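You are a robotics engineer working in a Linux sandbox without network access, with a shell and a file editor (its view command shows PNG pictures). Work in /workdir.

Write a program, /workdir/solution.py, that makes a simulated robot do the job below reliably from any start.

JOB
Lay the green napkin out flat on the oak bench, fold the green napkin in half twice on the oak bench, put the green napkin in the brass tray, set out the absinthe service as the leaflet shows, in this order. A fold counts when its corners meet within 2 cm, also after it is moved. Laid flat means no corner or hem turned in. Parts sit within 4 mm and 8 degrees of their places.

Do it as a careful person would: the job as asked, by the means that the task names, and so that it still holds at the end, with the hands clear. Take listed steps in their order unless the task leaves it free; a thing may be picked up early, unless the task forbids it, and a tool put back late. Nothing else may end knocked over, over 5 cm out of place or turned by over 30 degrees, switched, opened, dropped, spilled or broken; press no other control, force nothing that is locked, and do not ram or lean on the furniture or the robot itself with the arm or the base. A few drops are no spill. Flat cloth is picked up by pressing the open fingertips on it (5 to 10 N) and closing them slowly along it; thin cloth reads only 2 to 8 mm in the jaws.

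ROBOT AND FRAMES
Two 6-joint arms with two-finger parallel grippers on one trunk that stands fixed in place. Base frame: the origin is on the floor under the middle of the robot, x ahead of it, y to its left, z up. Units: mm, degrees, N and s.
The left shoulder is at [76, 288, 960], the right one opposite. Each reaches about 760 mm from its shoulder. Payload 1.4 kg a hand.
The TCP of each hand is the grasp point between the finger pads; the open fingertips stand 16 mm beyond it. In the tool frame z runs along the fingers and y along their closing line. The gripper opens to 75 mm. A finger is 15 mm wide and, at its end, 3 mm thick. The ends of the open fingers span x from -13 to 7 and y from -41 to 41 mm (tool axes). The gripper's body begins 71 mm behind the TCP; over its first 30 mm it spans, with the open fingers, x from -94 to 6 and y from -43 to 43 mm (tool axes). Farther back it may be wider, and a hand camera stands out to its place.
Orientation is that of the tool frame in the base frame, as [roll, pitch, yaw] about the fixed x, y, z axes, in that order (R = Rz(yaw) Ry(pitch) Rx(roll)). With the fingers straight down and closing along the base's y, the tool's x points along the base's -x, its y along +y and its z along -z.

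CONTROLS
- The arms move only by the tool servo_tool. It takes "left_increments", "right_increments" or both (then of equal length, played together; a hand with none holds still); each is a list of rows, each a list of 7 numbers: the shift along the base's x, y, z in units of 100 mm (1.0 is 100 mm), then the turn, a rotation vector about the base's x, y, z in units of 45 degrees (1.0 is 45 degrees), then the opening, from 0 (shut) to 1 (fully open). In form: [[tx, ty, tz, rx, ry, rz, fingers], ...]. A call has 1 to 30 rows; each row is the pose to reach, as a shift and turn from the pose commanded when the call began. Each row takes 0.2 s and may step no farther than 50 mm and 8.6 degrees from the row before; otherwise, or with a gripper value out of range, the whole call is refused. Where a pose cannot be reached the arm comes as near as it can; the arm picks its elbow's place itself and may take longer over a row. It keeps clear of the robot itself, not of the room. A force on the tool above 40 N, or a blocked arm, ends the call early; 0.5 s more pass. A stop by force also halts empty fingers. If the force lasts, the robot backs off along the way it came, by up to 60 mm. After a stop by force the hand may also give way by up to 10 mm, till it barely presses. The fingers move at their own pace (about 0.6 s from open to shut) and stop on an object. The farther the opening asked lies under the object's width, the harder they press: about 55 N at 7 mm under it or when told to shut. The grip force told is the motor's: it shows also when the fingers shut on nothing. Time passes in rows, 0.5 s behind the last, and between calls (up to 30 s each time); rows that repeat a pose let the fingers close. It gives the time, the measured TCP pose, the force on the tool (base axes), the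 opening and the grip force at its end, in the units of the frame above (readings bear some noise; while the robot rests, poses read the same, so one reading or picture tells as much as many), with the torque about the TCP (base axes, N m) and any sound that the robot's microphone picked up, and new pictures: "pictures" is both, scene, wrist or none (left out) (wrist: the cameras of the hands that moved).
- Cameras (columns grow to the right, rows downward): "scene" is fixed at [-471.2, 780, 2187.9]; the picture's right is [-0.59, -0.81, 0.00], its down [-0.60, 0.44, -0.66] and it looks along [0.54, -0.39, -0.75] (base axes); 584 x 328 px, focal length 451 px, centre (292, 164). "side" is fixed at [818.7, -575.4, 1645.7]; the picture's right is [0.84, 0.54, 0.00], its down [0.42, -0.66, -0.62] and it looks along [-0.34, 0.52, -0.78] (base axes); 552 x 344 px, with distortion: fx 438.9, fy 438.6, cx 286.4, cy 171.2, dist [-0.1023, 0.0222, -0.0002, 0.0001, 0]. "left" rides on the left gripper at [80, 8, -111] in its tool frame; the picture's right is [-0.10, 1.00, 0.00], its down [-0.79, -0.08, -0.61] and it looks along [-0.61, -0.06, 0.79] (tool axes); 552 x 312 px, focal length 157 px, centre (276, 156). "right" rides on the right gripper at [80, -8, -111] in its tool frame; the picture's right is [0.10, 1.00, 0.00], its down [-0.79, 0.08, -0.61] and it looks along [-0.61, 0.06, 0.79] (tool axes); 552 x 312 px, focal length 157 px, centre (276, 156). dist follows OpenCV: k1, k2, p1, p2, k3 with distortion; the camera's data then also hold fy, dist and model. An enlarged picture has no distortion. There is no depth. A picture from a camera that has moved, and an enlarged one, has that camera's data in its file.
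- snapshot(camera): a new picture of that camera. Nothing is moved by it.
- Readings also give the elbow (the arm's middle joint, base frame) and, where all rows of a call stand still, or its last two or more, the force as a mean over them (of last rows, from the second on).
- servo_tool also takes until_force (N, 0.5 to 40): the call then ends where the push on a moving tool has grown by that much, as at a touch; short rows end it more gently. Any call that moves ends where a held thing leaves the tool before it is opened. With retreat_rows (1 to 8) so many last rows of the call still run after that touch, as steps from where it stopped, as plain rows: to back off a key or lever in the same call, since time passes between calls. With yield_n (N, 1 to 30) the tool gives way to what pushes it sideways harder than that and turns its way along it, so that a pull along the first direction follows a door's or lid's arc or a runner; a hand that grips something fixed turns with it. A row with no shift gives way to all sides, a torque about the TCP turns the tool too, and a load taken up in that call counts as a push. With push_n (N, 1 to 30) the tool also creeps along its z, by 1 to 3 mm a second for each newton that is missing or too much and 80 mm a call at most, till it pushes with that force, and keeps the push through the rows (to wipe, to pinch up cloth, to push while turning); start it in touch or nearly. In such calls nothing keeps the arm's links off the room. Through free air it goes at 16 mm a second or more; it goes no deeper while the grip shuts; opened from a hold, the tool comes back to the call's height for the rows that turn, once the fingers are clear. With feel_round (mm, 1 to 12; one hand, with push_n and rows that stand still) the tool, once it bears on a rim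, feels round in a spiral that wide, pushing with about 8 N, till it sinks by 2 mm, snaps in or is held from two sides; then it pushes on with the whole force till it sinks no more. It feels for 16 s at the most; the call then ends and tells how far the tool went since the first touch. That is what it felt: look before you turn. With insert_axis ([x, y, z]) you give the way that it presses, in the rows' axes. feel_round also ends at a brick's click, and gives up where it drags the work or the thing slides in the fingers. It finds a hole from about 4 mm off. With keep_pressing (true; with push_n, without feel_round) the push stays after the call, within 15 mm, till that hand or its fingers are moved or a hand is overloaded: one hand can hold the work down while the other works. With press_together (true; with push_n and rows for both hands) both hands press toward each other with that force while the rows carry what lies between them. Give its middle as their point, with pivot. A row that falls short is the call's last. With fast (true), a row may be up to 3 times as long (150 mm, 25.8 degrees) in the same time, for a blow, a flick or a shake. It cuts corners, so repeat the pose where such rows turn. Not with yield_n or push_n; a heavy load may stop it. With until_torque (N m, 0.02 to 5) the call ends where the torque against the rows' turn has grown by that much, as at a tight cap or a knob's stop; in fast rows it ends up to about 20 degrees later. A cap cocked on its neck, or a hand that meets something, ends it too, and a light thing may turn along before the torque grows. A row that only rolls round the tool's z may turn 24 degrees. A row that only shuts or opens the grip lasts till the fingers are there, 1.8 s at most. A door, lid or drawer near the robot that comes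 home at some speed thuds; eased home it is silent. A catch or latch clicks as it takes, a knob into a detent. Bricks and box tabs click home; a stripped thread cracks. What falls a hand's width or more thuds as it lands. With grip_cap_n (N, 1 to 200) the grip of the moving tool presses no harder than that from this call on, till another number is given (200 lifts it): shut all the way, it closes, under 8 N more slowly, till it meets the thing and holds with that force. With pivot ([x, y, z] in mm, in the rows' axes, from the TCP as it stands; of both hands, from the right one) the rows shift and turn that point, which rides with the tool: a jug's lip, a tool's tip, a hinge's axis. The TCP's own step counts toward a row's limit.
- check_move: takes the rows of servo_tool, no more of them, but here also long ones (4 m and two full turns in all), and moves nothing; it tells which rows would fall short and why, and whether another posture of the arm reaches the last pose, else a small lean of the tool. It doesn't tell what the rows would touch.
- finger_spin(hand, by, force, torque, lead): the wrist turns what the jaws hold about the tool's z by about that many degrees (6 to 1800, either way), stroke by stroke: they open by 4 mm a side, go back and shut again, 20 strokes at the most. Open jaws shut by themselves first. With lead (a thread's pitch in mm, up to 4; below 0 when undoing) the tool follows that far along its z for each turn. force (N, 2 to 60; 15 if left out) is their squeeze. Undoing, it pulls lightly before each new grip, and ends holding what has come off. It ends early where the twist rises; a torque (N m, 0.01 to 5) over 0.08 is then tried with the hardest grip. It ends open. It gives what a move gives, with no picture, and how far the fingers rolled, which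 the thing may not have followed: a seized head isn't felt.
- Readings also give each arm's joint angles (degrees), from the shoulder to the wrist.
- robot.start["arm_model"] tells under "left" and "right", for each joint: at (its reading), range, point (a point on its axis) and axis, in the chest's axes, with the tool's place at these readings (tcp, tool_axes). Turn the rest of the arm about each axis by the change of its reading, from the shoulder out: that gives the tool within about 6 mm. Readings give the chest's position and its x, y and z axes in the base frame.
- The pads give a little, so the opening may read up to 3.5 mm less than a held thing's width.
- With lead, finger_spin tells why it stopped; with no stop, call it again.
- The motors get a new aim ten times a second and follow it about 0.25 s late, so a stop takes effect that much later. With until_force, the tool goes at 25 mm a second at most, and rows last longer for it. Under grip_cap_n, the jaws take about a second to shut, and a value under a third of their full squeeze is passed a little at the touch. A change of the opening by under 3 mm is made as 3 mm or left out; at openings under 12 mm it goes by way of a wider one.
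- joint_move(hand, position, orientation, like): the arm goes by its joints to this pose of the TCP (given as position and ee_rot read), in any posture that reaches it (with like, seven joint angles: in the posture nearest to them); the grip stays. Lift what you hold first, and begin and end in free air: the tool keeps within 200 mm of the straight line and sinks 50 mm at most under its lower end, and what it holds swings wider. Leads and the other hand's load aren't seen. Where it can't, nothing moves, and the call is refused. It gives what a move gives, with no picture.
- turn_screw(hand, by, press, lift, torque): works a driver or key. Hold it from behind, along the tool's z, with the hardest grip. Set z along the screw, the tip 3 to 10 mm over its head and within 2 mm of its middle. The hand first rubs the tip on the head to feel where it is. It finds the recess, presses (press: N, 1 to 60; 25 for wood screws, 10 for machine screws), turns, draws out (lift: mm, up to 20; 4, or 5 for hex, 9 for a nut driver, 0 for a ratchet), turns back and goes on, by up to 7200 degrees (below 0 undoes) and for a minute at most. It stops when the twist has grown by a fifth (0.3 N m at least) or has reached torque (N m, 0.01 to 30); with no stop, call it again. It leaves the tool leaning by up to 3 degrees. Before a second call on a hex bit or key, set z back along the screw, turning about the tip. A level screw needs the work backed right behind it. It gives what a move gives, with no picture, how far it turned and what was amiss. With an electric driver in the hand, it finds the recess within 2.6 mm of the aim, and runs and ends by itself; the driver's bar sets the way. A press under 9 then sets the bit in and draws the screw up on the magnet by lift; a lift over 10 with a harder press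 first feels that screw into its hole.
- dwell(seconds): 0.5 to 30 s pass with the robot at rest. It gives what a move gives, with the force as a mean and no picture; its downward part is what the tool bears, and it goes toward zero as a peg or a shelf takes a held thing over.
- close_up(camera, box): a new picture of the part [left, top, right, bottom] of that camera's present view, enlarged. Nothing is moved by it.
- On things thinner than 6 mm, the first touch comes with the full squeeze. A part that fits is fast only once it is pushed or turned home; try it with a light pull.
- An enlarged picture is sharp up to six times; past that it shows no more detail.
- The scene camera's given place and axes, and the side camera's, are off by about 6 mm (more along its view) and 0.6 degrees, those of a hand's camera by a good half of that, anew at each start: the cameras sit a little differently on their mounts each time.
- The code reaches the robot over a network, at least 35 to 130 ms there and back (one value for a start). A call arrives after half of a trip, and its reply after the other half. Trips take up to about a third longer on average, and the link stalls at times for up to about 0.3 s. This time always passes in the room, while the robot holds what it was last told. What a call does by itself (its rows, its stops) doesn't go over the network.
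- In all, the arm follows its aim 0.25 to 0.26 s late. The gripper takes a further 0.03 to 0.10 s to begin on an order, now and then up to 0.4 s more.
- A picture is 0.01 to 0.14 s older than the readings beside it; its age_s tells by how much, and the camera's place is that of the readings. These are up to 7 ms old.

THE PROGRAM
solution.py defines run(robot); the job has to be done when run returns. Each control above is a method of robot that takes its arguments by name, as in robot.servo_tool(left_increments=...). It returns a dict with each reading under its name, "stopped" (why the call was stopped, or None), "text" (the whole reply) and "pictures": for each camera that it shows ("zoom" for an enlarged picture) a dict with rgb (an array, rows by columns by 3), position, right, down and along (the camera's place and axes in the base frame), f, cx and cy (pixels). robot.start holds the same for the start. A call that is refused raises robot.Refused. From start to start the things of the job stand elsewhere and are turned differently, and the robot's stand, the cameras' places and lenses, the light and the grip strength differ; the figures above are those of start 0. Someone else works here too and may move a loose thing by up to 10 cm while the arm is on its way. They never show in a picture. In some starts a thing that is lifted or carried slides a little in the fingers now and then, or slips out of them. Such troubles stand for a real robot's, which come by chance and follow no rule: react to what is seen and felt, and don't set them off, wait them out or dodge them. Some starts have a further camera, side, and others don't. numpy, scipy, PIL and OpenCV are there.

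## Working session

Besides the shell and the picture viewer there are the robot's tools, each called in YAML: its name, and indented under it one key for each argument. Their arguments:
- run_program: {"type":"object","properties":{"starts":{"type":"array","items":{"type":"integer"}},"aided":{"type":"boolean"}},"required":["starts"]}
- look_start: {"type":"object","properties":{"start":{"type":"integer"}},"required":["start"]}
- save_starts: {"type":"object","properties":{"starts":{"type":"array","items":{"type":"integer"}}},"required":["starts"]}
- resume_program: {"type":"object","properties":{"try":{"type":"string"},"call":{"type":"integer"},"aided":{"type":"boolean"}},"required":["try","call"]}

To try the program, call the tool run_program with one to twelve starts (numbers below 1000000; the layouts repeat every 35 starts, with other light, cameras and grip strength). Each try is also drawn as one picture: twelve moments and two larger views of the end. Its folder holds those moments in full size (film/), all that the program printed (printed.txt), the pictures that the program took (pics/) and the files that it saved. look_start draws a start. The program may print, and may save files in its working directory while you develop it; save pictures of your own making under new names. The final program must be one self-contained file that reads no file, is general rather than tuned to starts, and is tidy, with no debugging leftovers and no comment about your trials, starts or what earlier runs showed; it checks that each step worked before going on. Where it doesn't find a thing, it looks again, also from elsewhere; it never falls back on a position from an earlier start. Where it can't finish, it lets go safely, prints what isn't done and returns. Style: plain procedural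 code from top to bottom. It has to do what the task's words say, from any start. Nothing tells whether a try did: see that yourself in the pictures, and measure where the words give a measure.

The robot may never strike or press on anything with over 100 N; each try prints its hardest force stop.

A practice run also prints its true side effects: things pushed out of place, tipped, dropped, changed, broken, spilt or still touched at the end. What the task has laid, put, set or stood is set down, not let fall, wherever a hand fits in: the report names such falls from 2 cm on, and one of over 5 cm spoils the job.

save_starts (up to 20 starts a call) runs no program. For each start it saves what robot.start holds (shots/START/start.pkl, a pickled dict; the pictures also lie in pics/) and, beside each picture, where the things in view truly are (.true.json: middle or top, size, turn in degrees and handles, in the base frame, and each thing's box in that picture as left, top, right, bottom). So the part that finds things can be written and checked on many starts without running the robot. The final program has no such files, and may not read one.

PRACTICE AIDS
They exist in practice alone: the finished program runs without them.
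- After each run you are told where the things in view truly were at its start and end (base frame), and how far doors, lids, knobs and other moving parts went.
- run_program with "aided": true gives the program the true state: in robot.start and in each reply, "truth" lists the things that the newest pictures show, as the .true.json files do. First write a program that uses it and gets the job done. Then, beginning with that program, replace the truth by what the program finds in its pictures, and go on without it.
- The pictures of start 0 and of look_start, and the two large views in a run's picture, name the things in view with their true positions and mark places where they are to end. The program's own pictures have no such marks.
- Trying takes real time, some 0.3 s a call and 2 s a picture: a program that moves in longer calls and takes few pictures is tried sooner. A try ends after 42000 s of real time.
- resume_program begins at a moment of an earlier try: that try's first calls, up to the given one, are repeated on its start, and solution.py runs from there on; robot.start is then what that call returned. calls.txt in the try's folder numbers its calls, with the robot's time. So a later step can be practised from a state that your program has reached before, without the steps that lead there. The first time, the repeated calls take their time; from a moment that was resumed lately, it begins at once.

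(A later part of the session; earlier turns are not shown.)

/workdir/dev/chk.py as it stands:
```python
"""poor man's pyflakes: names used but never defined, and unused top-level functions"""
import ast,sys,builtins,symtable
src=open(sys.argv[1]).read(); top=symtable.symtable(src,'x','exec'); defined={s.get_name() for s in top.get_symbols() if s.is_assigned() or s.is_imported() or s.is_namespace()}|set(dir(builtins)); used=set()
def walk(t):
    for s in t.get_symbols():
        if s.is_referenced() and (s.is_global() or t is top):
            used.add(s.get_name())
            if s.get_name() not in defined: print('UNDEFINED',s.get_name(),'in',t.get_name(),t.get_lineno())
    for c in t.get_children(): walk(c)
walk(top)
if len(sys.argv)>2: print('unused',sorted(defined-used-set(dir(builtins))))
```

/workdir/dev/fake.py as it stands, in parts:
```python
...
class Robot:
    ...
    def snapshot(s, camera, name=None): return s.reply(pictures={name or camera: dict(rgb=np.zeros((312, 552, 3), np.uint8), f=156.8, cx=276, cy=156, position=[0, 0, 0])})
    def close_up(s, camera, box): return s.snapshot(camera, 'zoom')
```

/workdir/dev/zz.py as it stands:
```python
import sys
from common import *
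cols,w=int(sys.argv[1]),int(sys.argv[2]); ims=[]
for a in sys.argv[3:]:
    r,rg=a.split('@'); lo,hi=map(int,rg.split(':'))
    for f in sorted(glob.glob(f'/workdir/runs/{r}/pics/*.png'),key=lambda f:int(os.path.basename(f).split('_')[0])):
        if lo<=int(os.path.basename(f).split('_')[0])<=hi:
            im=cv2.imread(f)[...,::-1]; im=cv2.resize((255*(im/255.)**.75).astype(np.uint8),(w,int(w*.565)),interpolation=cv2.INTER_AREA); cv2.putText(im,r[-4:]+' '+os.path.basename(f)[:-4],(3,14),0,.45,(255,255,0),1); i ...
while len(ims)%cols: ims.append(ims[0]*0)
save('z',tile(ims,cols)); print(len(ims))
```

View /workdir/view/z.png

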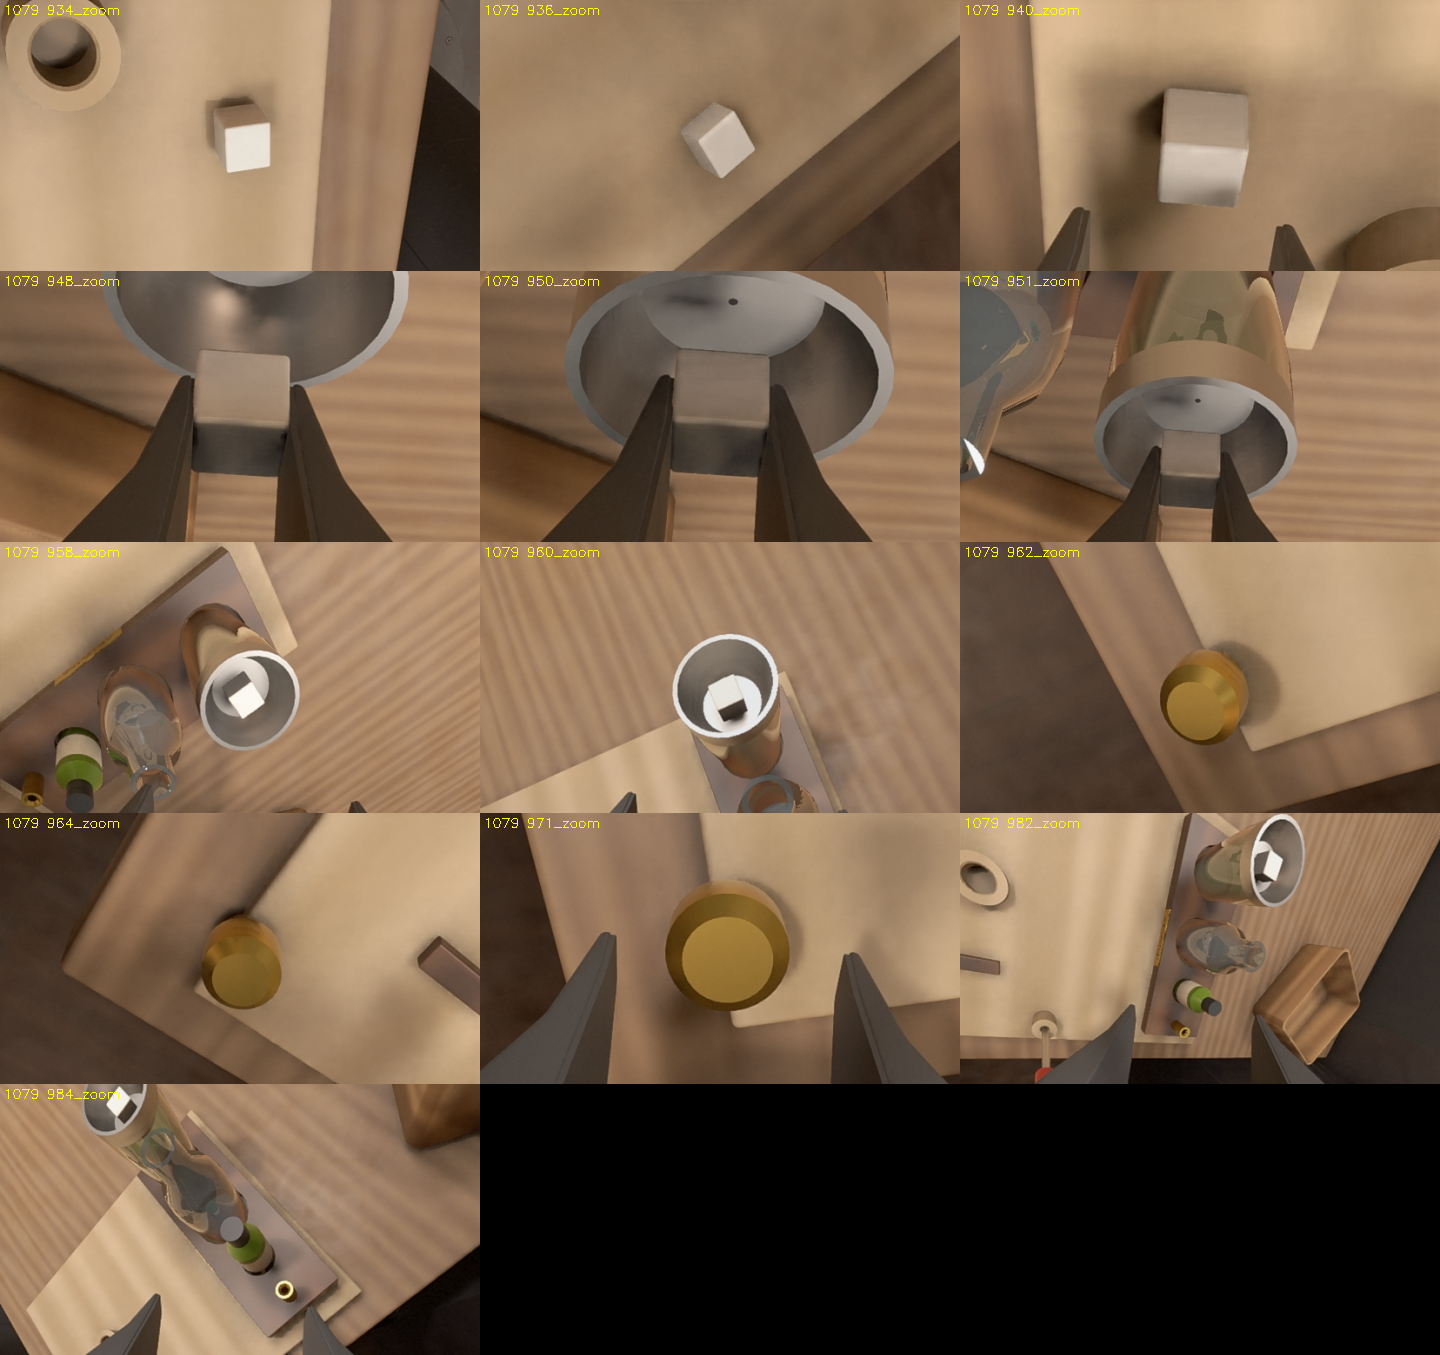

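```bash
cd /workdir/dev; wc -l ../runs/129_start1079/calls.txt; tail -62 ../runs/129_start1079/calls.txt | tr '\n' ';'; cat ../runs/129_start1079/printed.txt; ls ../runs/129_start1079/pics/*.png | xargs -n1 basename | sort -n | tail -70 | tr '\n' ' '; python3 zz.py 5 320 129_start1079@780:932
```

```text
949 ../runs/129_start1079/calls.txt
888 2071.3 s close_up;889 2071.5 s close_up;890 2073.7 s servo_tool;891 2075.5 s servo_tool;892 2077.1 s servo_tool;893 2079.3 s servo_tool;894 2081.1 s servo_tool;895 2084.1 s servo_tool;896 2084.2 s close_up;897 2088.8 s servo_tool;898 2088.9 s close_up;899 2092.3 s servo_tool;900 2092.4 s close_up;901 2096.1 s servo_tool;902 2096.2 s close_up;903 2098.1 s check_move;904 2101.3 s servo_tool;905 2103.5 s servo_tool;906 2106.1 s servo_tool;907 2108.7 s servo_tool;908 2111.3 s servo_tool;909 2111.4 s close_up;910 2113.8 s servo_tool;911 2115.1 s servo_tool;912 2117.1 s servo_tool;913 2119.4 s servo_tool;914 2121.3 s servo_tool;915 2122.9 s servo_tool;916 2125.1 s servo_tool;917 2126.9 s servo_tool;918 2127.7 s joint_move;919 2130.9 s servo_tool;920 2131.0 s close_up;921 2135.1 s servo_tool;922 2135.1 s close_up;923 2138.6 s servo_tool;924 2138.6 s close_up;925 2142.1 s servo_tool;926 2142.2 s close_up;927 2146.7 s servo_tool;928 2146.8 s snapshot;929 2149.6 s servo_tool;930 2149.7 s snapshot;931 2152.7 s servo_tool;932 2152.8 s snapshot;933 2157.2 s servo_tool;934 2157.3 s snapshot;935 2159.7 s servo_tool;936 2159.8 s snapshot;937 2162.6 s servo_tool;938 2162.7 s snapshot;939 2169.4 s servo_tool;940 2169.5 s close_up;941 2172.8 s servo_tool;942 2172.9 s close_up;943 2176.1 s servo_tool;944 2176.2 s close_up;945 2179.5 s servo_tool;946 2179.6 s close_up;947 2182.0 s servo_tool;948 2183.8 s servo_tool;949 2188.2 s servo_tool;Not done: setting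 out the service (the stopper is not to be seen).
776_zoom.png 778_zoom.png 780_zoom.png 782_zoom.png 784_right.png 786_right.png 788_right.png 790_right.png 792_right.png 794_right.png 796_zoom.png 798_zoom.png 801_zoom.png 807_zoom.png 809_zoom.png 811_zoom.png 813_zoom.png 818_zoom.png 823_zoom.png 825_zoom.png 827_zoom.png 829_zoom.png 836_zoom.png 842_zoom.png 844_zoom.png 846_zoom.png 848_zoom.png 853_zoom.png 858_zoom.png 860_zoom.png 862_zoom.png 864_zoom.png 867_zoom.png 875_zoom.png 878_zoom.png 886_zoom.png 888_zoom.png 890_zoom.png 892_zoom.png 896_zoom.png 904_zoom.png 906_zoom.png 907_zoom.png 930_zoom.png 932_zoom.png 934_zoom.png 936_zoom.png 940_zoom.png 948_zoom.png 950_zoom.png 951_zoom.png 958_zoom.png 960_zoom.png 962_zoom.png 964_zoom.png 971_zoom.png 982_zoom.png 984_zoom.png 987_zoom.png 989_zoom.png 991_right.png 993_right.png 995_right.png 997_right.png 999_right.png 1001_right.png 1003_zoom.png 1005_zoom.png 1007_zoom.png 1009_zoom.png 45
```

View /workdir/view/z.png

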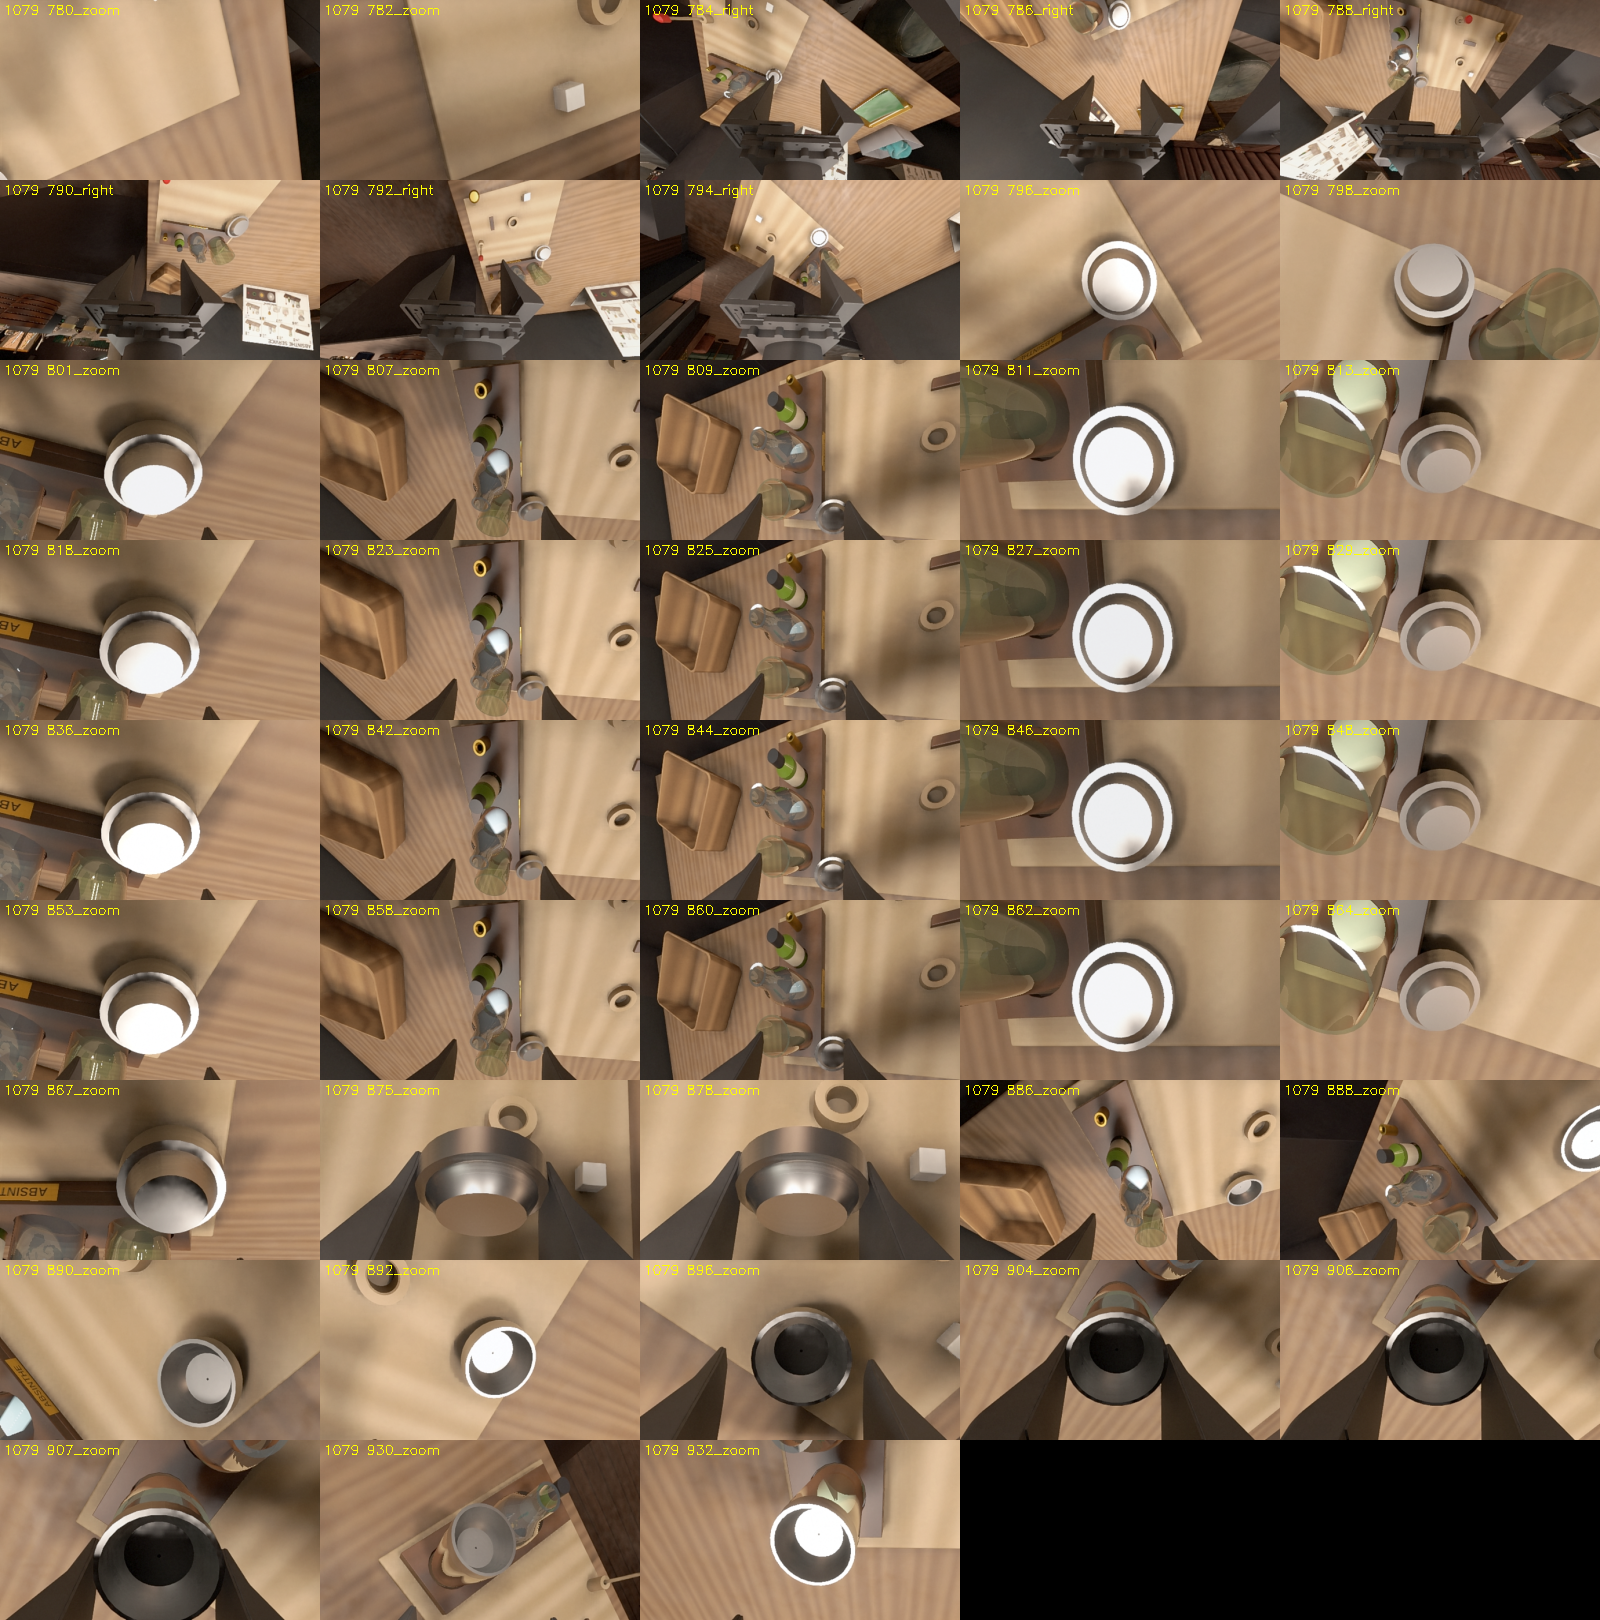

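```bash
cd /workdir/dev; cat src/10_arm.py
```

```text
# ---------------------------------------------------------------- arm model

SIDE = {"left": 1.0, "right": -1.0}
SHOULDER = {hand: np.array([60.0, 300.0 * side, 960.0]) for hand, side in SIDE.items()}
UPPER_ARM, FOREARM, FOREARM_BEND, WRIST = 264.0, 252.2, 13.76, 74.0
HAND = np.array([44.0, 0.0, 166.3])
RANGE = np.array([[-148, 173], [-88, 118], [22, 175], [-88, 88], [2, 178], [-118, 118]], float)
SAG = np.array([0, 0.02, 0.04, 0.17, 0.3, 0])
BACKLASH = np.array([0.14, 0.1, 0.0, 0.12, 0.04, 0.08])
DRAG = np.array([1.0, 0.3, 0.3, 0.06, 0.08, 0.1])
STIFFNESS = np.radians([80, 80, 80, 10, 10, 10])
FULL_OPENING = 75.0
TRUNK = np.array([160, 860])  # its front and its top
CAMERA_BOUNDS = np.array([194, 128, 886])  # a hand's camera meets the trunk within these


def other_hand(hand):
    return "left" if hand == "right" else "right"


def link_angles(q):
    return np.radians([q[..., 1], q[..., 1] + q[..., 2] - FOREARM_BEND, q[..., 1] + q[..., 2] + q[..., 3]])


def forward(hand, q):
    """Place and axes of the tool for one set of joint angles, or for many."""
    side, q = SIDE[hand], np.asarray(q, float)
    yaw = np.radians(-side * q[..., 0])
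    upper, fore, wrist = link_angles(q)
    out = 20 + UPPER_ARM * np.sin(upper) + FOREARM * np.sin(fore) + WRIST * np.sin(wrist)
    up = UPPER_ARM * np.cos(upper) + FOREARM * np.cos(fore) + WRIST * np.cos(wrist)
    axes = Rotation.from_euler("ZYX", np.stack([yaw, wrist, np.radians(side * (90 - q[..., 4]))], -1)).as_matrix()
    axes = axes @ turn(-side * q[..., 5:] * Z)
    return SHOULDER[hand] + np.stack([out * np.cos(yaw), out * np.sin(yaw), up], -1) + axes @ HAND, axes


def joints(hand, place, axes):
    """The joint angles for a tool pose; out of reach, the elbow comes out overstretched."""
    side = SIDE[hand]
    wrist = place - axes @ HAND - SHOULDER[hand]
    yaw = heading(wrist)
    x, _, z = (turn(Z * -yaw) @ axes).T
    pitch = np.arctan2(z[0], z[2]) % (2 * np.pi)
    out, up = length(wrist[:2]) - 20 - WRIST * np.sin(pitch), wrist[2] - WRIST * np.cos(pitch)
    stretch = (out ** 2 + up ** 2 - UPPER_ARM ** 2 - FOREARM ** 2) / (2 * UPPER_ARM * FOREARM)
    bend = np.arccos(np.clip(stretch, -1, 1))
    shoulder = np.degrees(np.arctan2(out, up) - np.arctan2(FOREARM * np.sin(bend), UPPER_ARM + FOREARM * np.cos(bend)))
    elbow = np.degrees(bend - max(0, stretch - 1)) + FOREARM_BEND
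    normal = np.array([np.cos(pitch), 0, -np.sin(pitch)])
    return np.array([-side * yaw, shoulder, elbow, np.degrees(pitch) - shoulder - elbow,
                     90 + side * np.degrees(np.arcsin(np.clip(z[1], -1, 1))),
                     side * np.degrees(np.arctan2(x @ np.cross(normal, z), x @ normal))])


def leeway(hand, place, axes):
    """How many degrees the tightest joint has left at this pose; below 0 it is out of reach."""
    q = joints(hand, place, axes) - ARM[hand]["offset"]
    return min((q - RANGE[:, 0]).min(), (RANGE[:, 1] - q).min())


def weight_on_joints(hand, q):
    """The torques (N m) that the arm's own weight puts on its joints."""
    upper, fore, wrist = np.sin(link_angles(q))
    tilt = np.radians(q[4] - 90)
    on_wrist = wrist * (1.05 + 0.62 * np.cos(tilt)) + 0.07 * np.cos(link_angles(q)[2]) * np.cos(np.radians(q[5]))
    on_elbow = on_wrist + 5.44 * fore
    return np.array([0, on_elbow + 8.93 * upper, on_elbow, on_wrist, -0.62 * np.sin(tilt) * -np.cos(link_angles(q)[2]), 0])


def push_on_joints(hand, q):
    """The torques (N m) that the motors need for the force that the tool is to exert."""
    return ARM[hand]["push"] @ slopes(hand, q)[:3] * np.degrees(0.001)


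def slack(hand, q, way):
    """How far the links stand from their motors by sag and backlash, after moving that way."""
    weight = weight_on_joints(hand, q) - push_on_joints(hand, q)
    return SAG * weight + BACKLASH * np.tanh((weight - DRAG * way) / (0.6 * DRAG))


def friction(hand, q):
    """How far each motor's order has to lead it, to move it backward and to move it forward."""
    usual = np.array([0.42, 0.35 + 0.11 * abs(weight_on_joints(hand, q)[1]), 0.95, 0.8, 0.8, 0.75])
    return ARM[hand]["friction"] * [-usual, usual]


# ---------------------------------------------------------------- moving

def read_pose(hand, reply):
    return np.array(reply[hand + "_position"]), Rotation.from_euler("xyz", reply[hand + "_ee_rot"], degrees=True).as_matrix()


def slopes(hand, q):
    """The tool's shift and turn for a degree of each joint."""
    (place, axes), (places, all_axes) = forward(hand, q), forward(hand, q + 0.01 * np.eye(6))
    return np.c_[places - place, turn_of(all_axes @ axes.T)].T / 0.01


def read_joints(hand, reply):
    """The motors' angles, from their own readings and the reading of the tool's pose together."""
    q = np.delete(reply[hand + "_joint angles"], 2)
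    (place, axes), (read_place, read_axes) = forward(hand, q), read_pose(hand, reply)
    noise = np.array([0.12] * 3 + [0.04] * 3)
    table = slopes(hand, q) / noise[:, None]
    return q + np.linalg.solve(table.T @ table + np.eye(6) / 0.035 ** 2, table.T @ (np.r_[read_place - place, turn_of(read_axes @ axes.T)] / noise))


def take_readings(reply):
    JOB["reply"] = reply
    for hand, arm in ARM.items():
        q = read_joints(hand, reply)
        step = q - arm["motors"]
        arm["way"] = np.clip(arm["way"] + np.where(abs(step) > 0.06, step, 0) / 0.16, -1, 1)
        arm["motors"], arm["opening"] = q, reply[hand + "_opening"]
    return reply


def wake(robot):
    """Sets up what is known of the arms before they have moved."""
    JOB.clear()
    JOB["robot"] = robot
    for hand in SIDE:
        model, camera = robot.start["arm_model"][hand], robot.start["pictures"][hand]
        axes = turn(turn_of(np.array(model["tool_axes"]).T))
        place = np.array(model["tcp"]) + robot.start["chest position"]
        q = read_joints(hand, robot.start)
        ARM[hand] = dict(motors=q, order=q, way=np.zeros(6), offset=np.zeros(6), aim=(place, axes), push=np.zeros(3), friction=np.ones((2, 6)), unsure=False,
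                         grip=robot.start[hand + "_opening"], inner=-SIDE[hand], askew=0, advance=2.25 + 0.75 * SIDE[hand],
                         lens=(camera["f"], np.array(camera["rgb"].shape[1::-1])), mount_error=np.zeros(6),
                         mount=(axes.T @ (camera["position"] - place), axes.T @ camera_axes(camera)))
    take_readings(robot.start)


def true_joints(hand):
    arm = ARM[hand]
    return arm["motors"] + arm["offset"] + slack(hand, arm["motors"], arm["way"])


def tool(hand):
    """Where the tool truly is."""
    return forward(hand, true_joints(hand))


def send(orders, grips, rest=3, **options):
    """Plays joint orders with their openings, for one hand or both, and rests so many rows. Returns the last reply."""
    robot, count = JOB["robot"], max(len(order) for order in orders.values()) + rest
    orders = {hand: np.array([ARM[hand]["order"], *order] + [order[-1]] * (count - len(order))) for hand, order in orders.items()}
    grips = {hand: np.array([ARM[hand]["grip"], *grip] + [grip[-1]] * (count - len(grip))) for hand, grip in grips.items()}
    parts = np.ones(count)
    limit = 2.9 if options.get("fast") else 0.96
    for hand, order in orders.items():
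        places, axes = forward(hand, order)
        parts = np.max([parts, length(np.diff(places, axis=0)) / 50 / limit,
                        length(turn_of(axes[1:] @ axes[:-1].transpose(0, 2, 1))) / 8.6 / limit], axis=0)
    times = np.concatenate([k + np.arange(1, n + 1) / n for k, n in enumerate(np.ceil(parts).astype(int))])
    for first in range(0, len(times), 30):
        rows = {}
        for hand, arm in ((hand, ARM[hand]) for hand in orders):
            table = np.c_[orders[hand], grips[hand]]
            table = np.stack([np.interp(times[first:first + 30], np.arange(count + 1), column) for column in table.T], 1)
            (place, axes), (places, all_axes) = forward(hand, arm["order"]), forward(hand, table[:, :6])
            rows[hand + "_increments"] = np.c_[(places - place) / 100, turn_of(all_axes @ axes.T) / 45,
                                               np.clip(table[:, 6] / FULL_OPENING, 0, 1)].tolist()
            arm["order"], arm["grip"] = table[-1, :6], table[-1, 6]
        reply = take_readings(robot.servo_tool(**rows, **options))
        if reply["stopped"] or "out of reach" in reply["text"]:
            for hand, arm in ((hand, ARM[hand]) for hand in orders):
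                lead = 0 if reply["stopped"] else np.clip(9 * arm["way"], *friction(hand, arm["motors"]))
                arm.update(order=arm["motors"] + lead, aim=tool(hand), push=np.zeros(3), unsure=True)
            reply["stopped"] = reply["stopped"] or "out of reach"
            break
    return reply


def renew_order(hand):
    """After a stop it is only roughly known what the arm was last told; this tells it its pose anew."""
    place, axes = forward(hand, ARM[hand]["order"])
    try:
        take_readings(JOB["robot"].joint_move(hand=hand, position=place.tolist(), like=JOB["reply"][hand + "_joint angles"],
                                              orientation=Rotation.from_matrix(axes).as_euler("xyz", degrees=True).tolist()))
        ARM[hand]["unsure"] = bool(JOB["reply"]["stopped"])
        log('   renewed', hand, lead_of(hand))  #dev
    except JOB["robot"].Refused as e:  #dev
        log('   renew refused', e)  #dev
    except JOB["robot"].Refused:
        pass


def lead_of(hand):
    """By how much each motor's order lies ahead of it against the friction."""
    arm = ARM[hand]
    return arm["order"] - arm["motors"] - push_on_joints(hand, arm["motors"]) / STIFFNESS


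def orders_for(hand, path, push=None):
    """The motor orders that take the links along a path of true joint angles, leading the friction.

    The force that the tool exerts changes evenly to `push` on the way.
    """
    arm = ARM[hand]
    last, lead, way = true_joints(hand), lead_of(hand), arm["way"]
    orders = []
    for q, arm["push"] in zip(path, np.linspace(arm["push"], arm["push"] if push is None else push, len(path) + 1)[1:]):
        moves = abs(q - last) > 0.07
        way = np.where(moves, np.sign(q - last), way)
        lead = np.clip(np.where(moves, 9 * way, lead), *friction(hand, q))
        last = np.where(moves, q, last)
        order = q - arm["offset"] - slack(hand, q, way) + lead + push_on_joints(hand, q) / STIFFNESS
        orders.append(np.clip(order, RANGE[:, 0] - [0, 0, 4, 0, 0, 0], RANGE[:, 1] - 1))
    return orders


def line(start, end, step, count=None):
    """Poses along a straight line, the start left out."""
    spin = turn_of(end[1] @ start[1].T)
    count = count or max(1, int(np.ceil(max(length(end[0] - start[0]) / step, length(spin) / min(7.0, step / 3)))))
    return [(start[0] + (end[0] - start[0]) * k, turn(spin * k) @ start[1]) for k in np.arange(1, count + 1) / count]


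def drive(paths, grip=None, push=None, free=True, **options):
    """Takes each hand through its true joint angles, one set a row, easing into the last.

    A move that ends in free air tells how much friction the joints have.
    """
    starts = {hand: true_joints(hand) for hand in paths}
    paths = {hand: np.array([starts[hand], *path]) for hand, path in paths.items()}
    paths = {hand: [*path[1:-1], *(path[-1] - np.outer([0.45, 0.15, 0], path[-1] - path[-2]))] for hand, path in paths.items()}
    reply = send({hand: orders_for(hand, path, push) for hand, path in paths.items()},
                 {hand: [ARM[hand]["grip"] if grip is None else grip] * len(path) for hand, path in paths.items()}, **options)
    for hand, path in paths.items():
        travel = path[-1] - [starts[hand], *path][-5:][0]
        if free and not reply["stopped"] and ARM[hand]["unsure"]:
            if tool(hand)[0][2] > BENCH + 50:
                renew_order(hand)
        elif free and not reply["stopped"]:
            share = np.where([travel < -0.7, travel > 0.7], np.clip(lead_of(hand) / friction(hand, path[-1]), 0.6, 1.5), 1)
            ARM[hand]["friction"] = np.clip(ARM[hand]["friction"] * share ** 0.4, 0.45, 1.9)
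    return reply


def follow(paths, grip=None, **options):
    """Takes each hand through its list of true tool poses, one a row."""
    for hand, path in paths.items():
        ARM[hand]["aim"] = path[-1]
    return drive({hand: [joints(hand, *pose) for pose in path] for hand, path in paths.items()}, grip, **options)


def move(hand, *stops, step=35, grip=None, **options):
    """Straight lines through stops, each a place or a (place, axes) pair."""
    path = [ARM[hand]["aim"]]
    for stop in stops:
        path += line(path[-1], stop if isinstance(stop, tuple) else (np.asarray(stop, float), path[-1][1]), step)
    return follow({hand: path[1:]}, grip, **options)


def settle(hand, margin=1.0, tries=4):
    """Brings the joints that stuck short of the aim up to it anew, from above. Returns the miss."""
    goal = joints(hand, *ARM[hand]["aim"])
    for _ in range(tries):
        q = true_joints(hand)
        effect = slopes(hand, q) * (goal - q) * np.array([1, 1, 1, 1.2, 1.2, 1.2])[:, None]
        if length(effect.sum(1)) < margin:
            break
        stuck = length(effect.T) > min(0.45 * margin, 0.9 * length(effect.T).max())
        end = np.where(stuck, goal, q)
        back = end - stuck * np.where([0, 1, 1, 1, 0, 0], [0, 1, 1, -1, 0, 0], np.sign(goal - q))
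        drive({hand: [back, back, back, (back + end) / 2, end]})
    return length(tool(hand)[0] - ARM[hand]["aim"][0])


def set_fingers(hands, opening, rows=1, **options):
    """Opens or shuts the fingers over so many rows while the arms keep their orders."""
    hands = [hands] if isinstance(hands, str) else hands
    return send({hand: [ARM[hand]["order"]] * rows for hand in hands},
                {hand: list(np.linspace(ARM[hand]["grip"], opening, rows + 1)[1:]) for hand in hands}, **options)


# Balls, each a middle in the tool's axes and a radius, that cover the hand but for its fingertips.
CAMERA_BALL = np.array([85, 0, -118, 30])
HAND_BALLS = np.array([[-44, 0, -235, 84], [-44, 0, -166, 62], [-44, 0, -112, 42], [30, 0, -135, 22], CAMERA_BALL]
                      + [[x, y, z, radius] for y in (-30, 30) for x, z, radius in ((-78, -87, 22), (-44, -87, 24), (-10, -87, 22), (-55, -55, 18),
                                                                                  (-20, -50, 24), (-12, -20, 18))], float)


def balls(hand, place, axes):
    """Balls that cover the hand, the forearm and the upper arm near the elbow."""
    q = joints(hand, place, axes)
    upper, fore, _ = link_angles(q)
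    out = along(-SIDE[hand] * q[0])
    upper_arm = SHOULDER[hand] + 20 * out + np.outer([0.5, 0.75, 1], UPPER_ARM * (np.sin(upper) * out + np.cos(upper) * Z))
    forearm = upper_arm[-1] + np.outer([0.25, 0.5, 0.75, 1], FOREARM * (np.sin(fore) * out + np.cos(fore) * Z))
    return np.r_[np.c_[place + HAND_BALLS[:, :3] @ axes.T, HAND_BALLS[:, 3]], np.c_[np.r_[upper_arm, forearm], np.full(7, 60)]]


def room_between(one, other):
    """The room between the balls of two arms, for one posture of each or many. The robot gives its elbows a wider berth."""
    one, other = one[..., None, :], other[..., None, :, :]
    berth = 30 * (np.arange(other.shape[-2]) == len(HAND_BALLS) + 2)
    return (length(one[..., :3] - other[..., :3]) - one[..., 3] - other[..., 3] - np.maximum(berth[:, None], berth)).min((-2, -1))


def clearance(poses, posts=None, berth=83):
    """The least room that the arms have, from each other, the trunk, the bench and these posts (x, y, radius, top)."""
    parts = [balls(hand, *pose) for hand, pose in poses.items()]
    every = np.concatenate(parts)
    posts = JOB.get("posts", []) if posts is None else posts
    room = min((length(np.maximum(every[:, [0, 2]] - TRUNK + (25, 37), 0)) - berth).min(), (every[:, 2] - every[:, 3]).min() - BENCH,
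               *((abs(within(pose, CAMERA_BALL[:3])[0]) - CAMERA_BOUNDS).max() for pose in poses.values()))
    if len(posts):
        posts = np.array(posts)
        gaps = np.maximum([cdist(every[:, :2], posts[:, :2]) - posts[:, 2], every[:, 2:3] - posts[:, 3]], 0)
        room = min(room, (np.hypot(*gaps) - every[:, 3:]).min())
    return min(room, room_between(*parts)) if len(parts) == 2 else room
```

```bash
cd /workdir/dev; cat mk.sh fin.sh m_asm.py m_tmp.py; cat devlog.py | head -120
```

```text
#!/bin/bash
# dev build: src/*.py + devlog.py + main(robot) from stdin -> solution.py ; also lib.py for offline use
cd /workdir/dev; cat src/*.py | grep -v '#dev$' > lib.py; cat src/*.py devlog.py - > /workdir/solution.py; python3 -m py_compile /workdir/solution.py lib.py
python3 chk.py ../solution.py
grep -o '^def [a-z_]*' /workdir/solution.py | sort | uniq -d | grep -v -E ' (view_of|outline|restore|run)$'
#!/bin/bash
# final build
cd /workdir/dev; cat src/*.py | grep -v '#dev$' | python3 -c "
import sys,re
t=sys.stdin.read()
t=re.sub(r'\n+(# -{20})', r'\n\n\n\1', t); t=re.sub(r'\n{4,}', '\n\n\n', t)
sys.stdout.write(t.strip()+'\n')" > /workdir/solution.py; python3 -m py_compile /workdir/solution.py; python3 chk.py ../solution.py; wc /workdir/solution.py
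def begin(robot):
    wake(robot); JOB['side'] = 'side' in robot.start['pictures']; JOB['fixed'] = robot.log[0][3]
    views, fit = calibrate(); learn_bench(views)
    for v, w in zip(views, VIEWS): w['play'] = v['play']
    JOB.update(front=front_edge(views), others=pale_posts(views), things={}, seated=[], keep=True)
    own = [view for view in views if view['hand'] == 'right']
    note('board', find_board(own)[0]); stand_back('left'); take_stock(own); log('fit', fit); mark('cal')
def main(robot):
    begin(robot)
    try: clear_bench()
    except Unfinished as e: say("clear:", e)
    mark('clear')
    for name in SEATS:
        try: set_out(name); say(name[:4], true_miss(name), end='; ')
        except Unfinished as e: say(e, end='; '); break
        mark(name)
def main(robot):
    restore(robot, '125_start467', 225); JOB['limit'] = 0; JOB['jaws'] = True
    middle = np.array([max(JOB["front"] + 215, 430), JOB["lane"], BENCH])
    shape = open_corners(find_napkin(middle, 220), middle)
    say('flat', lies_flat(shape))
import pickle, time, traceback
say = print
def log(*a):
    with open('dev.txt', 'a') as f: say(*a, file=f)
print = log
class Logged:
    """dev only: records every call"""
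    def __init__(self, robot):
        self._r = robot; self.start = robot.start; self.Refused = robot.Refused; self.log = [('start', {}, {k: v for k, v in robot.start.items() if k != 'pictures'}, {c: {a: b for a, b in p.items() if a != 'rgb'} for c, p in robot.start['pictures'].items()})]
        self.truth = {t['name']: t for t in robot.start.get('truth', [])}
        self.n = 0
    def __getattr__(self, name):
        def call(**kw):
            t = time.time(); r = getattr(self._r, name)(**kw); r['real'] = (t - T0, time.time() - t)
            self.n += 1
            self.truth.update({t['name']: t for t in r.get('truth', [])})
            if name != 'check_move' and (r.get('stopped') or 'out of reach' in r.get('text', '')):
                print('!! call', self.n, r.get('stopped'), [x for x in r['text'].split('\n') if 'out of reach' in x])
            self.log.append((name, kw, {k: v for k, v in r.items() if k != 'pictures'}, {c: {a: b for a, b in p.items() if a != 'rgb'} for c, p in r.get('pictures', {}).items()}))
            self.log[-1][2]['orders'] = {h: (a['order'], a['push'], a['aim']) for h, a in ARM.items()}
            return r
        return call
VIEWS = []
_view_of = view_of
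def view_of(hand, picture):
    v = _view_of(hand, picture); v['n'] = JOB['robot'].n; v['way'] = ARM[hand]['way']
    VIEWS.append({**{k: x for k, x in v.items() if k != 'rgb'}, 'raw': {a: b for a, b in picture.items() if a != 'rgb'}})
    return v
STATES = {}; T0 = time.time()
def mark(tag):
    import copy
    STATES[JOB['robot'].n] = (tag, copy.deepcopy(ARM), copy.deepcopy({k: v for k, v in JOB.items() if k not in ('robot', 'reply')}))
    print(f"== mark {tag} call {JOB['robot'].n} t={JOB['reply'].get('t')} real {time.time() - T0:.0f}")
def restore(robot, run, n):
    import glob
    d = pickle.load(open(glob.glob(f'/workdir/runs/{run}')[0] + '/log.pkl', 'rb'))
    tag, arm, job = d['states'][n]
    ARM.update(arm); JOB.update(job); JOB['robot'] = robot; JOB['reply'] = d['reply'][n] if n in d.get('reply', {}) else robot.start; robot.n = n
    JOB.setdefault('bench', {h: np.array([4.9, -0.27, -0.33]) for h in SIDE})
    for a in ARM.values(): a.setdefault('lens', (156.8, np.array([552, 312])))
def dump():
    pickle.dump(dict(log=JOB['robot'].log, views=VIEWS, arm=ARM, states=STATES), open('log.pkl', 'wb'))
def show(hand, tag=''):
    p, R = tool(hand); a = ARM[hand]; r = JOB['reply']
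    print(f"{tag} #{JOB['robot'].n} t={r['t']} {hand} p={p.round(1)} miss={(p - a['aim'][0]).round(1)} r={length(turn_of(R @ a['aim'][1].T)):.1f} F={r[hand + '_force']} open={r[hand + '_opening']} gf={r[hand + '_gripper_force']}")
def nap(tag='', cam='side'):
    cam = cam if cam in JOB['robot'].start.get('pictures', {cam: 0}) or JOB.get('side') else 'scene'
    JOB['robot'].snapshot(camera=cam); t = JOB['robot'].truth['green napkin']
    print(tag, f"#{JOB['robot'].n}", np.array(t['own_corners']).astype(int).tolist(), t['lies_open'], t['top_z'])
    return np.array(t['own_corners'])
np.set_printoptions(precision=2, suppress=True, linewidth=160)
def run(robot):
    robot = Logged(robot); JOB['robot'] = robot
    try:
        main(robot)
    except Exception:
        log(traceback.format_exc()); say(traceback.format_exc()[-300:])
    finally:
        dump()
def desc(h, p, R): return f"{h} lean {np.degrees(np.arccos(min(1, -R[2,2]))):.0f} body->{heading(-R[:,2]):.0f} cam->{heading(R[:,0]):.0f} q={joints(h,p,R).round()}"
POSTS0 = [(250, -170, 32, 834), (414, -181, 30, 856), (400, -279, 18, 824)] + [(519 + (y + 259) * -.01, y + 9, 45, 790) for y in (-185, -235, -285, -335)]

_outline = outline
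def outline(views, *a, **k):
    sh = _outline(views, *a, **k); low, high, cell = (170, JOB.get('lane', 125) - 300), (720, JOB.get('lane', 125) + 280), 1.5
    g = level_grid(low, high, cell, BENCH + 1)
    im = sum(np.clip(sample(v['rgb'], project(v, g)) * 1.2, 0, 255) * seen(v, g)[..., None] for v in views) / np.maximum(sum(seen(v, g) * 1. for v in views), 1)[..., None]
    im = im.astype(np.uint8)[::-1, ::-1].copy(); px = lambda p: (int((high[1] - p[1]) / cell), int((high[0] - p[0]) / cell)); tag = f"#{JOB['robot'].n}"
    if sh is not None:
        for p, gp in zip(*sh): cv2.circle(im, px(p), 0, (0, 0, 255) if gp < 3 else (0, 255, 255) if gp < 6 else (255, 255, 0) if gp < 12 else (255, 0, 0), -1)
        for c in flat_corners(sh):
            cv2.line(im, px(c['tip']), px(c['tip'] + 30 * along(c['inward'])), (255, 255, 255), 1); cv2.putText(im, f"{c['fault']:.1f}", px(c['tip']), 0, .45, (255, 255, 255), 1)
        tag += f' area {area(sh[0]) / 370 ** 2:.2f}'
    t = JOB['robot'].truth.get('green napkin')
    if t:
        for k, c in enumerate(t['own_corners']): cv2.circle(im, px(mine(c) if JOB.get('mine') else c), 3, (255, 0, 255), 1); cv2.putText(im, f"{k}:{c[2] - 736:.0f}", np.add(px(c), (5, 14)), 0, .4, (255, 0, 255), 1)
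    cv2.putText(im, tag, (3, 14), 0, .45, (255, 255, 0), 1); cv2.imwrite(f"o{JOB['robot'].n:04d}.png", im[..., ::-1])
    return sh
def variant():
    """dev only: pops the next variant from a queue file"""
    import fcntl
    with open('/workdir/dev/queue.txt', 'r+') as f:
        fcntl.flock(f, fcntl.LOCK_EX); lines = f.read().strip().split('\n'); f.seek(0); f.truncate(); f.write('\n'.join(lines[1:]))
    print('VARIANT', lines[0], time.strftime('%H:%M:%S')); return eval('dict(' + lines[0] + ')')
def spread(t): return f"{cdist(t, t).max():.0f}/{cdist(t[:, :2], t[:, :2]).max():.0f}"
def truth_posts():
    T = JOB['robot'].truth; posts = []
    for name, t in T.items():
        if 'foot_top_z' not in t or name in ('absinthe board',): continue
        c, (a, b), top = np.array(t['centre']), t['size'][:2], t['foot_top_z'][1]
        if t.get('tilt', 0) > 45 and name != 'carafe stopper': posts.append((c[0], c[1], max(t['size']) / 2 + 8, top))
        elif max(a, b) < 70: posts.append((c[0], c[1], max(a, b) / 2 + 5, top))
        elif name == 'walnut serving plank': posts += [(*(c + k * along(t['yaw']))[:2], 45, 790) for k in (-75, -25, 25, 75)]
        elif name != 'brass tray': posts += [(*(c + i * a / 2 * along(t['yaw']) + j * b / 2 * along(t['yaw'] + 90))[:2], 15, top) for i in np.linspace(-1, 1, 7) for j in np.linspace(-1, 1, 7) if max(abs(i), abs(j)) == 1]
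    return posts
def hems(tag):
    t = nap(tag); log('   hems', length(t - fingertips('left')).round(), spread(t)); return t
FIXED = {'side': ([818.7, -575.4, 1645.7], [[0.84, 0.54, 0], [0.42, -0.66, -0.62], [-0.34, 0.52, -0.78]], 432, (286, 171)), 'scene': ([-471.2, 780, 2187.9], [[-0.59, -0.81, 0], [-0.60, 0.44, -0.66], [0.54, -0.39, -0.75]], 451, (292, 164))}
def spy(tag, centre=(400, 125, 760), half=250):
    """dev only: enlarged picture of a fixed camera, saved as s####.png"""
    cam = 'side' if JOB.get('side') else 'scene'; c = JOB.get('fixed', {}).get(cam)
    p, R, f, m = (c['position'], [c['right'], c['down'], c['along']], c['f'], (c['cx'], c['cy'])) if c else FIXED[cam]
    l = np.array(R) @ (np.array(centre, float) - p); u = np.array(m) + f * l[:2] / l[2]; h = f * half / l[2] * np.array([1, .62])
    im = JOB['robot'].close_up(camera=cam, box=[*(np.clip(u, h + 1, [551, 327] - h) - h).tolist(), *(np.clip(u, h + 1, [551, 327] - h) + h).tolist()])['pictures']['zoom']['rgb']
    im = np.clip(255 * (im / 255.) ** 0.6, 0, 255).astype(np.uint8); cv2.putText(im, f"{JOB['robot'].n} {tag}", (3, 22), 0, .8, (255, 255, 0), 2); cv2.imwrite(f"s{JOB['robot'].n:04d}.png", im[..., ::-1])
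    t = JOB['robot'].truth.get('green napkin')
    if t: log(tag, f"#{JOB['robot'].n}", np.array(t['own_corners']).astype(int).tolist(), t['lies_open'], t['top_z']); return np.array(t['own_corners'])
_restore = restore
def restore(robot, run, n):
    _restore(robot, run, n)
    if 'fixed' not in JOB: JOB['fixed'] = pickle.load(open(f'/workdir/runs/{run}/log.pkl', 'rb'))['log'][0][3]
_view_of2 = view_of
def view_of(hand, picture):
    v = _view_of2(hand, picture)
    if JOB.get('keep'): cv2.imwrite(f'v{len(VIEWS) - 1:04d}.png', v['rgb'][..., ::-1])
    return v
def layers():
    JOB['keep'] = True; k = len(VIEWS); c = np.array([485, JOB['lane'] - 165, BENCH])
    inspect('left', square_round(c, 55), 1, 15, 260)
    for v in VIEWS[k:]: v['part'] = 'layers'; v['corners'] = JOB['robot'].truth['green napkin']['own_corners']
```

```bash
cd /workdir; cat > solution.py <<'E'
def run(robot):
    s = robot.start
    print(s.get("stopped")); print("\n".join(l for l in s["text"].split("\n") if not l.startswith(("left", "chest")))[:900])
    robot.close_up(camera="right", box=[176, 60, 376, 200])
    robot.snapshot(camera="right")
    print([ (t['name'], t.get('centre'), t.get('tilt')) for t in robot.snapshot(camera="scene").get('truth', []) if 'stirrer' in t['name'] or 'stopper' in t['name'] or 'plank' in t['name']])
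E
```

```text
(no output)
```

resume_program:
  try: "129_start1066"
  call: 664
  aided: true

```text
start 1066: the program ran to its end; ended at 1508 s after 3 calls; force stops 0; side effects: service stirrer is still touched; picture: runs/130_start1066/film.png
truly, at the start (base frame, mm): green napkin middle [499.0, 104.0, 758.0], its own corners [[436.0, 115.0, 736.0], [488.0, -4.0, 736.0], [492.0, 109.0, 806.0], [510.0, 226.0, 736.0]], 18% lying open; oak bench top [587.0, 220.0, 735.0], turned -90.0 degrees; linen tray top [421.0, 402.0, 739.0], turned -92.0 degrees; walnut serving plank middle [499.0, -253.0, 766.0], turned -88.0 degrees; reservoir glass middle [395.0, -162.0, 789.0], turned -88.0 degrees; small carafe middle [248.0, -340.0, 800.0], turned 64.0 degrees; absinthe miniature middle [422.0, -331.0, 784.0], turned 166.0 degrees; dripper bowl middle [242.0, -250.0, 756.0], turned -75.0 degrees; absinthe sugar cube middle [283.0, -132.0, 752.0], turned 41.0 degrees; carafe stopper middle [346.0, -284.0, 759.0], turned -14.0 degrees; stirrer middle [359.0, -373.0, 803.0], turned -88.0 degrees; absinthe board middle [384.0, -258.0, 753.0], turned -88.0 degrees; brass tray middle [421.0, 402.0, 746.0], turned -92.0 degrees
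truly, at the end (base frame, mm): green napkin middle [428.0, 422.0, 741.0], its own corners [[521.0, 337.0, 745.0], [515.0, 333.0, 740.0], [525.0, 335.0, 740.0], [519.0, 335.0, 742.0]], 26% lying open; oak bench top [587.0, 220.0, 735.0], turned -90.0 degrees; linen tray top [424.0, 416.0, 739.0], turned -92.0 degrees; walnut serving plank middle [499.0, -253.0, 766.0], turned -88.0 degrees; reservoir glass middle [496.0, -176.0, 797.0], turned -87.0 degrees; small carafe middle [498.0, -246.0, 808.0], turned 67.0 degrees; absinthe miniature middle [500.0, -306.0, 792.0], turned 169.0 degrees; dripper bowl middle [496.0, -176.0, 843.0], turned -73.0 degrees; absinthe sugar cube middle [496.0, -175.0, 842.0], turned -88.0 degrees; carafe stopper middle [497.0, -247.0, 866.0], turned -11.0 degrees; stirrer middle [524.0, -355.0, 844.0], turned -79.0 degrees; absinthe board middle [384.0, -258.0, 753.0], turned -88.0 degrees; brass tray middle [424.0, 416.0, 746.0], turned -92.0 degrees; small wooden bin middle [810.0, -277.0, 772.0], turned -128.0 degrees
None
t: 1507.8
right_position: [539.5, -352.7, 907.5]
right_ee_rot: [167.6, 15.0, 102.0]
right_force: [2.0, -0.6, 8.2]
right_mean force: [2.16, 0.3, 8.62]
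right_ft_torque: [-0.11, 0.07, 0.04]
right_opening: 12.0
right_gripper_force: 34.8
right_joint angles: [-7.8, 36.3, 0.0, 73.3, 53.5, 99.5, 67.2]
right_elbow: [234.9, -324.0, 1173.1]
right joints allow a turn about the tool's z of: [50.0, -190.0]
[('walnut serving plank', [499.0, -253.0, 766.0], 0), ('carafe stopper', [497.0, -247.0, 866.0], 0), ('stirrer', [524.0, -355.0, 844.0], 23)]
```

```bash
cd /workdir/dev; ./fin.sh; ls ../runs | tail -3; ls ../runs/130_start1066/pics; python3 zz.py 2 640 130_start1066@0:9999
```

```text
  2716  18635 139984 /workdir/solution.py
129_start1083
129_start1084
130_start1066
722_zoom.json
722_zoom.png
723_right.json
723_right.png
724_scene.json
724_scene.png
4
```

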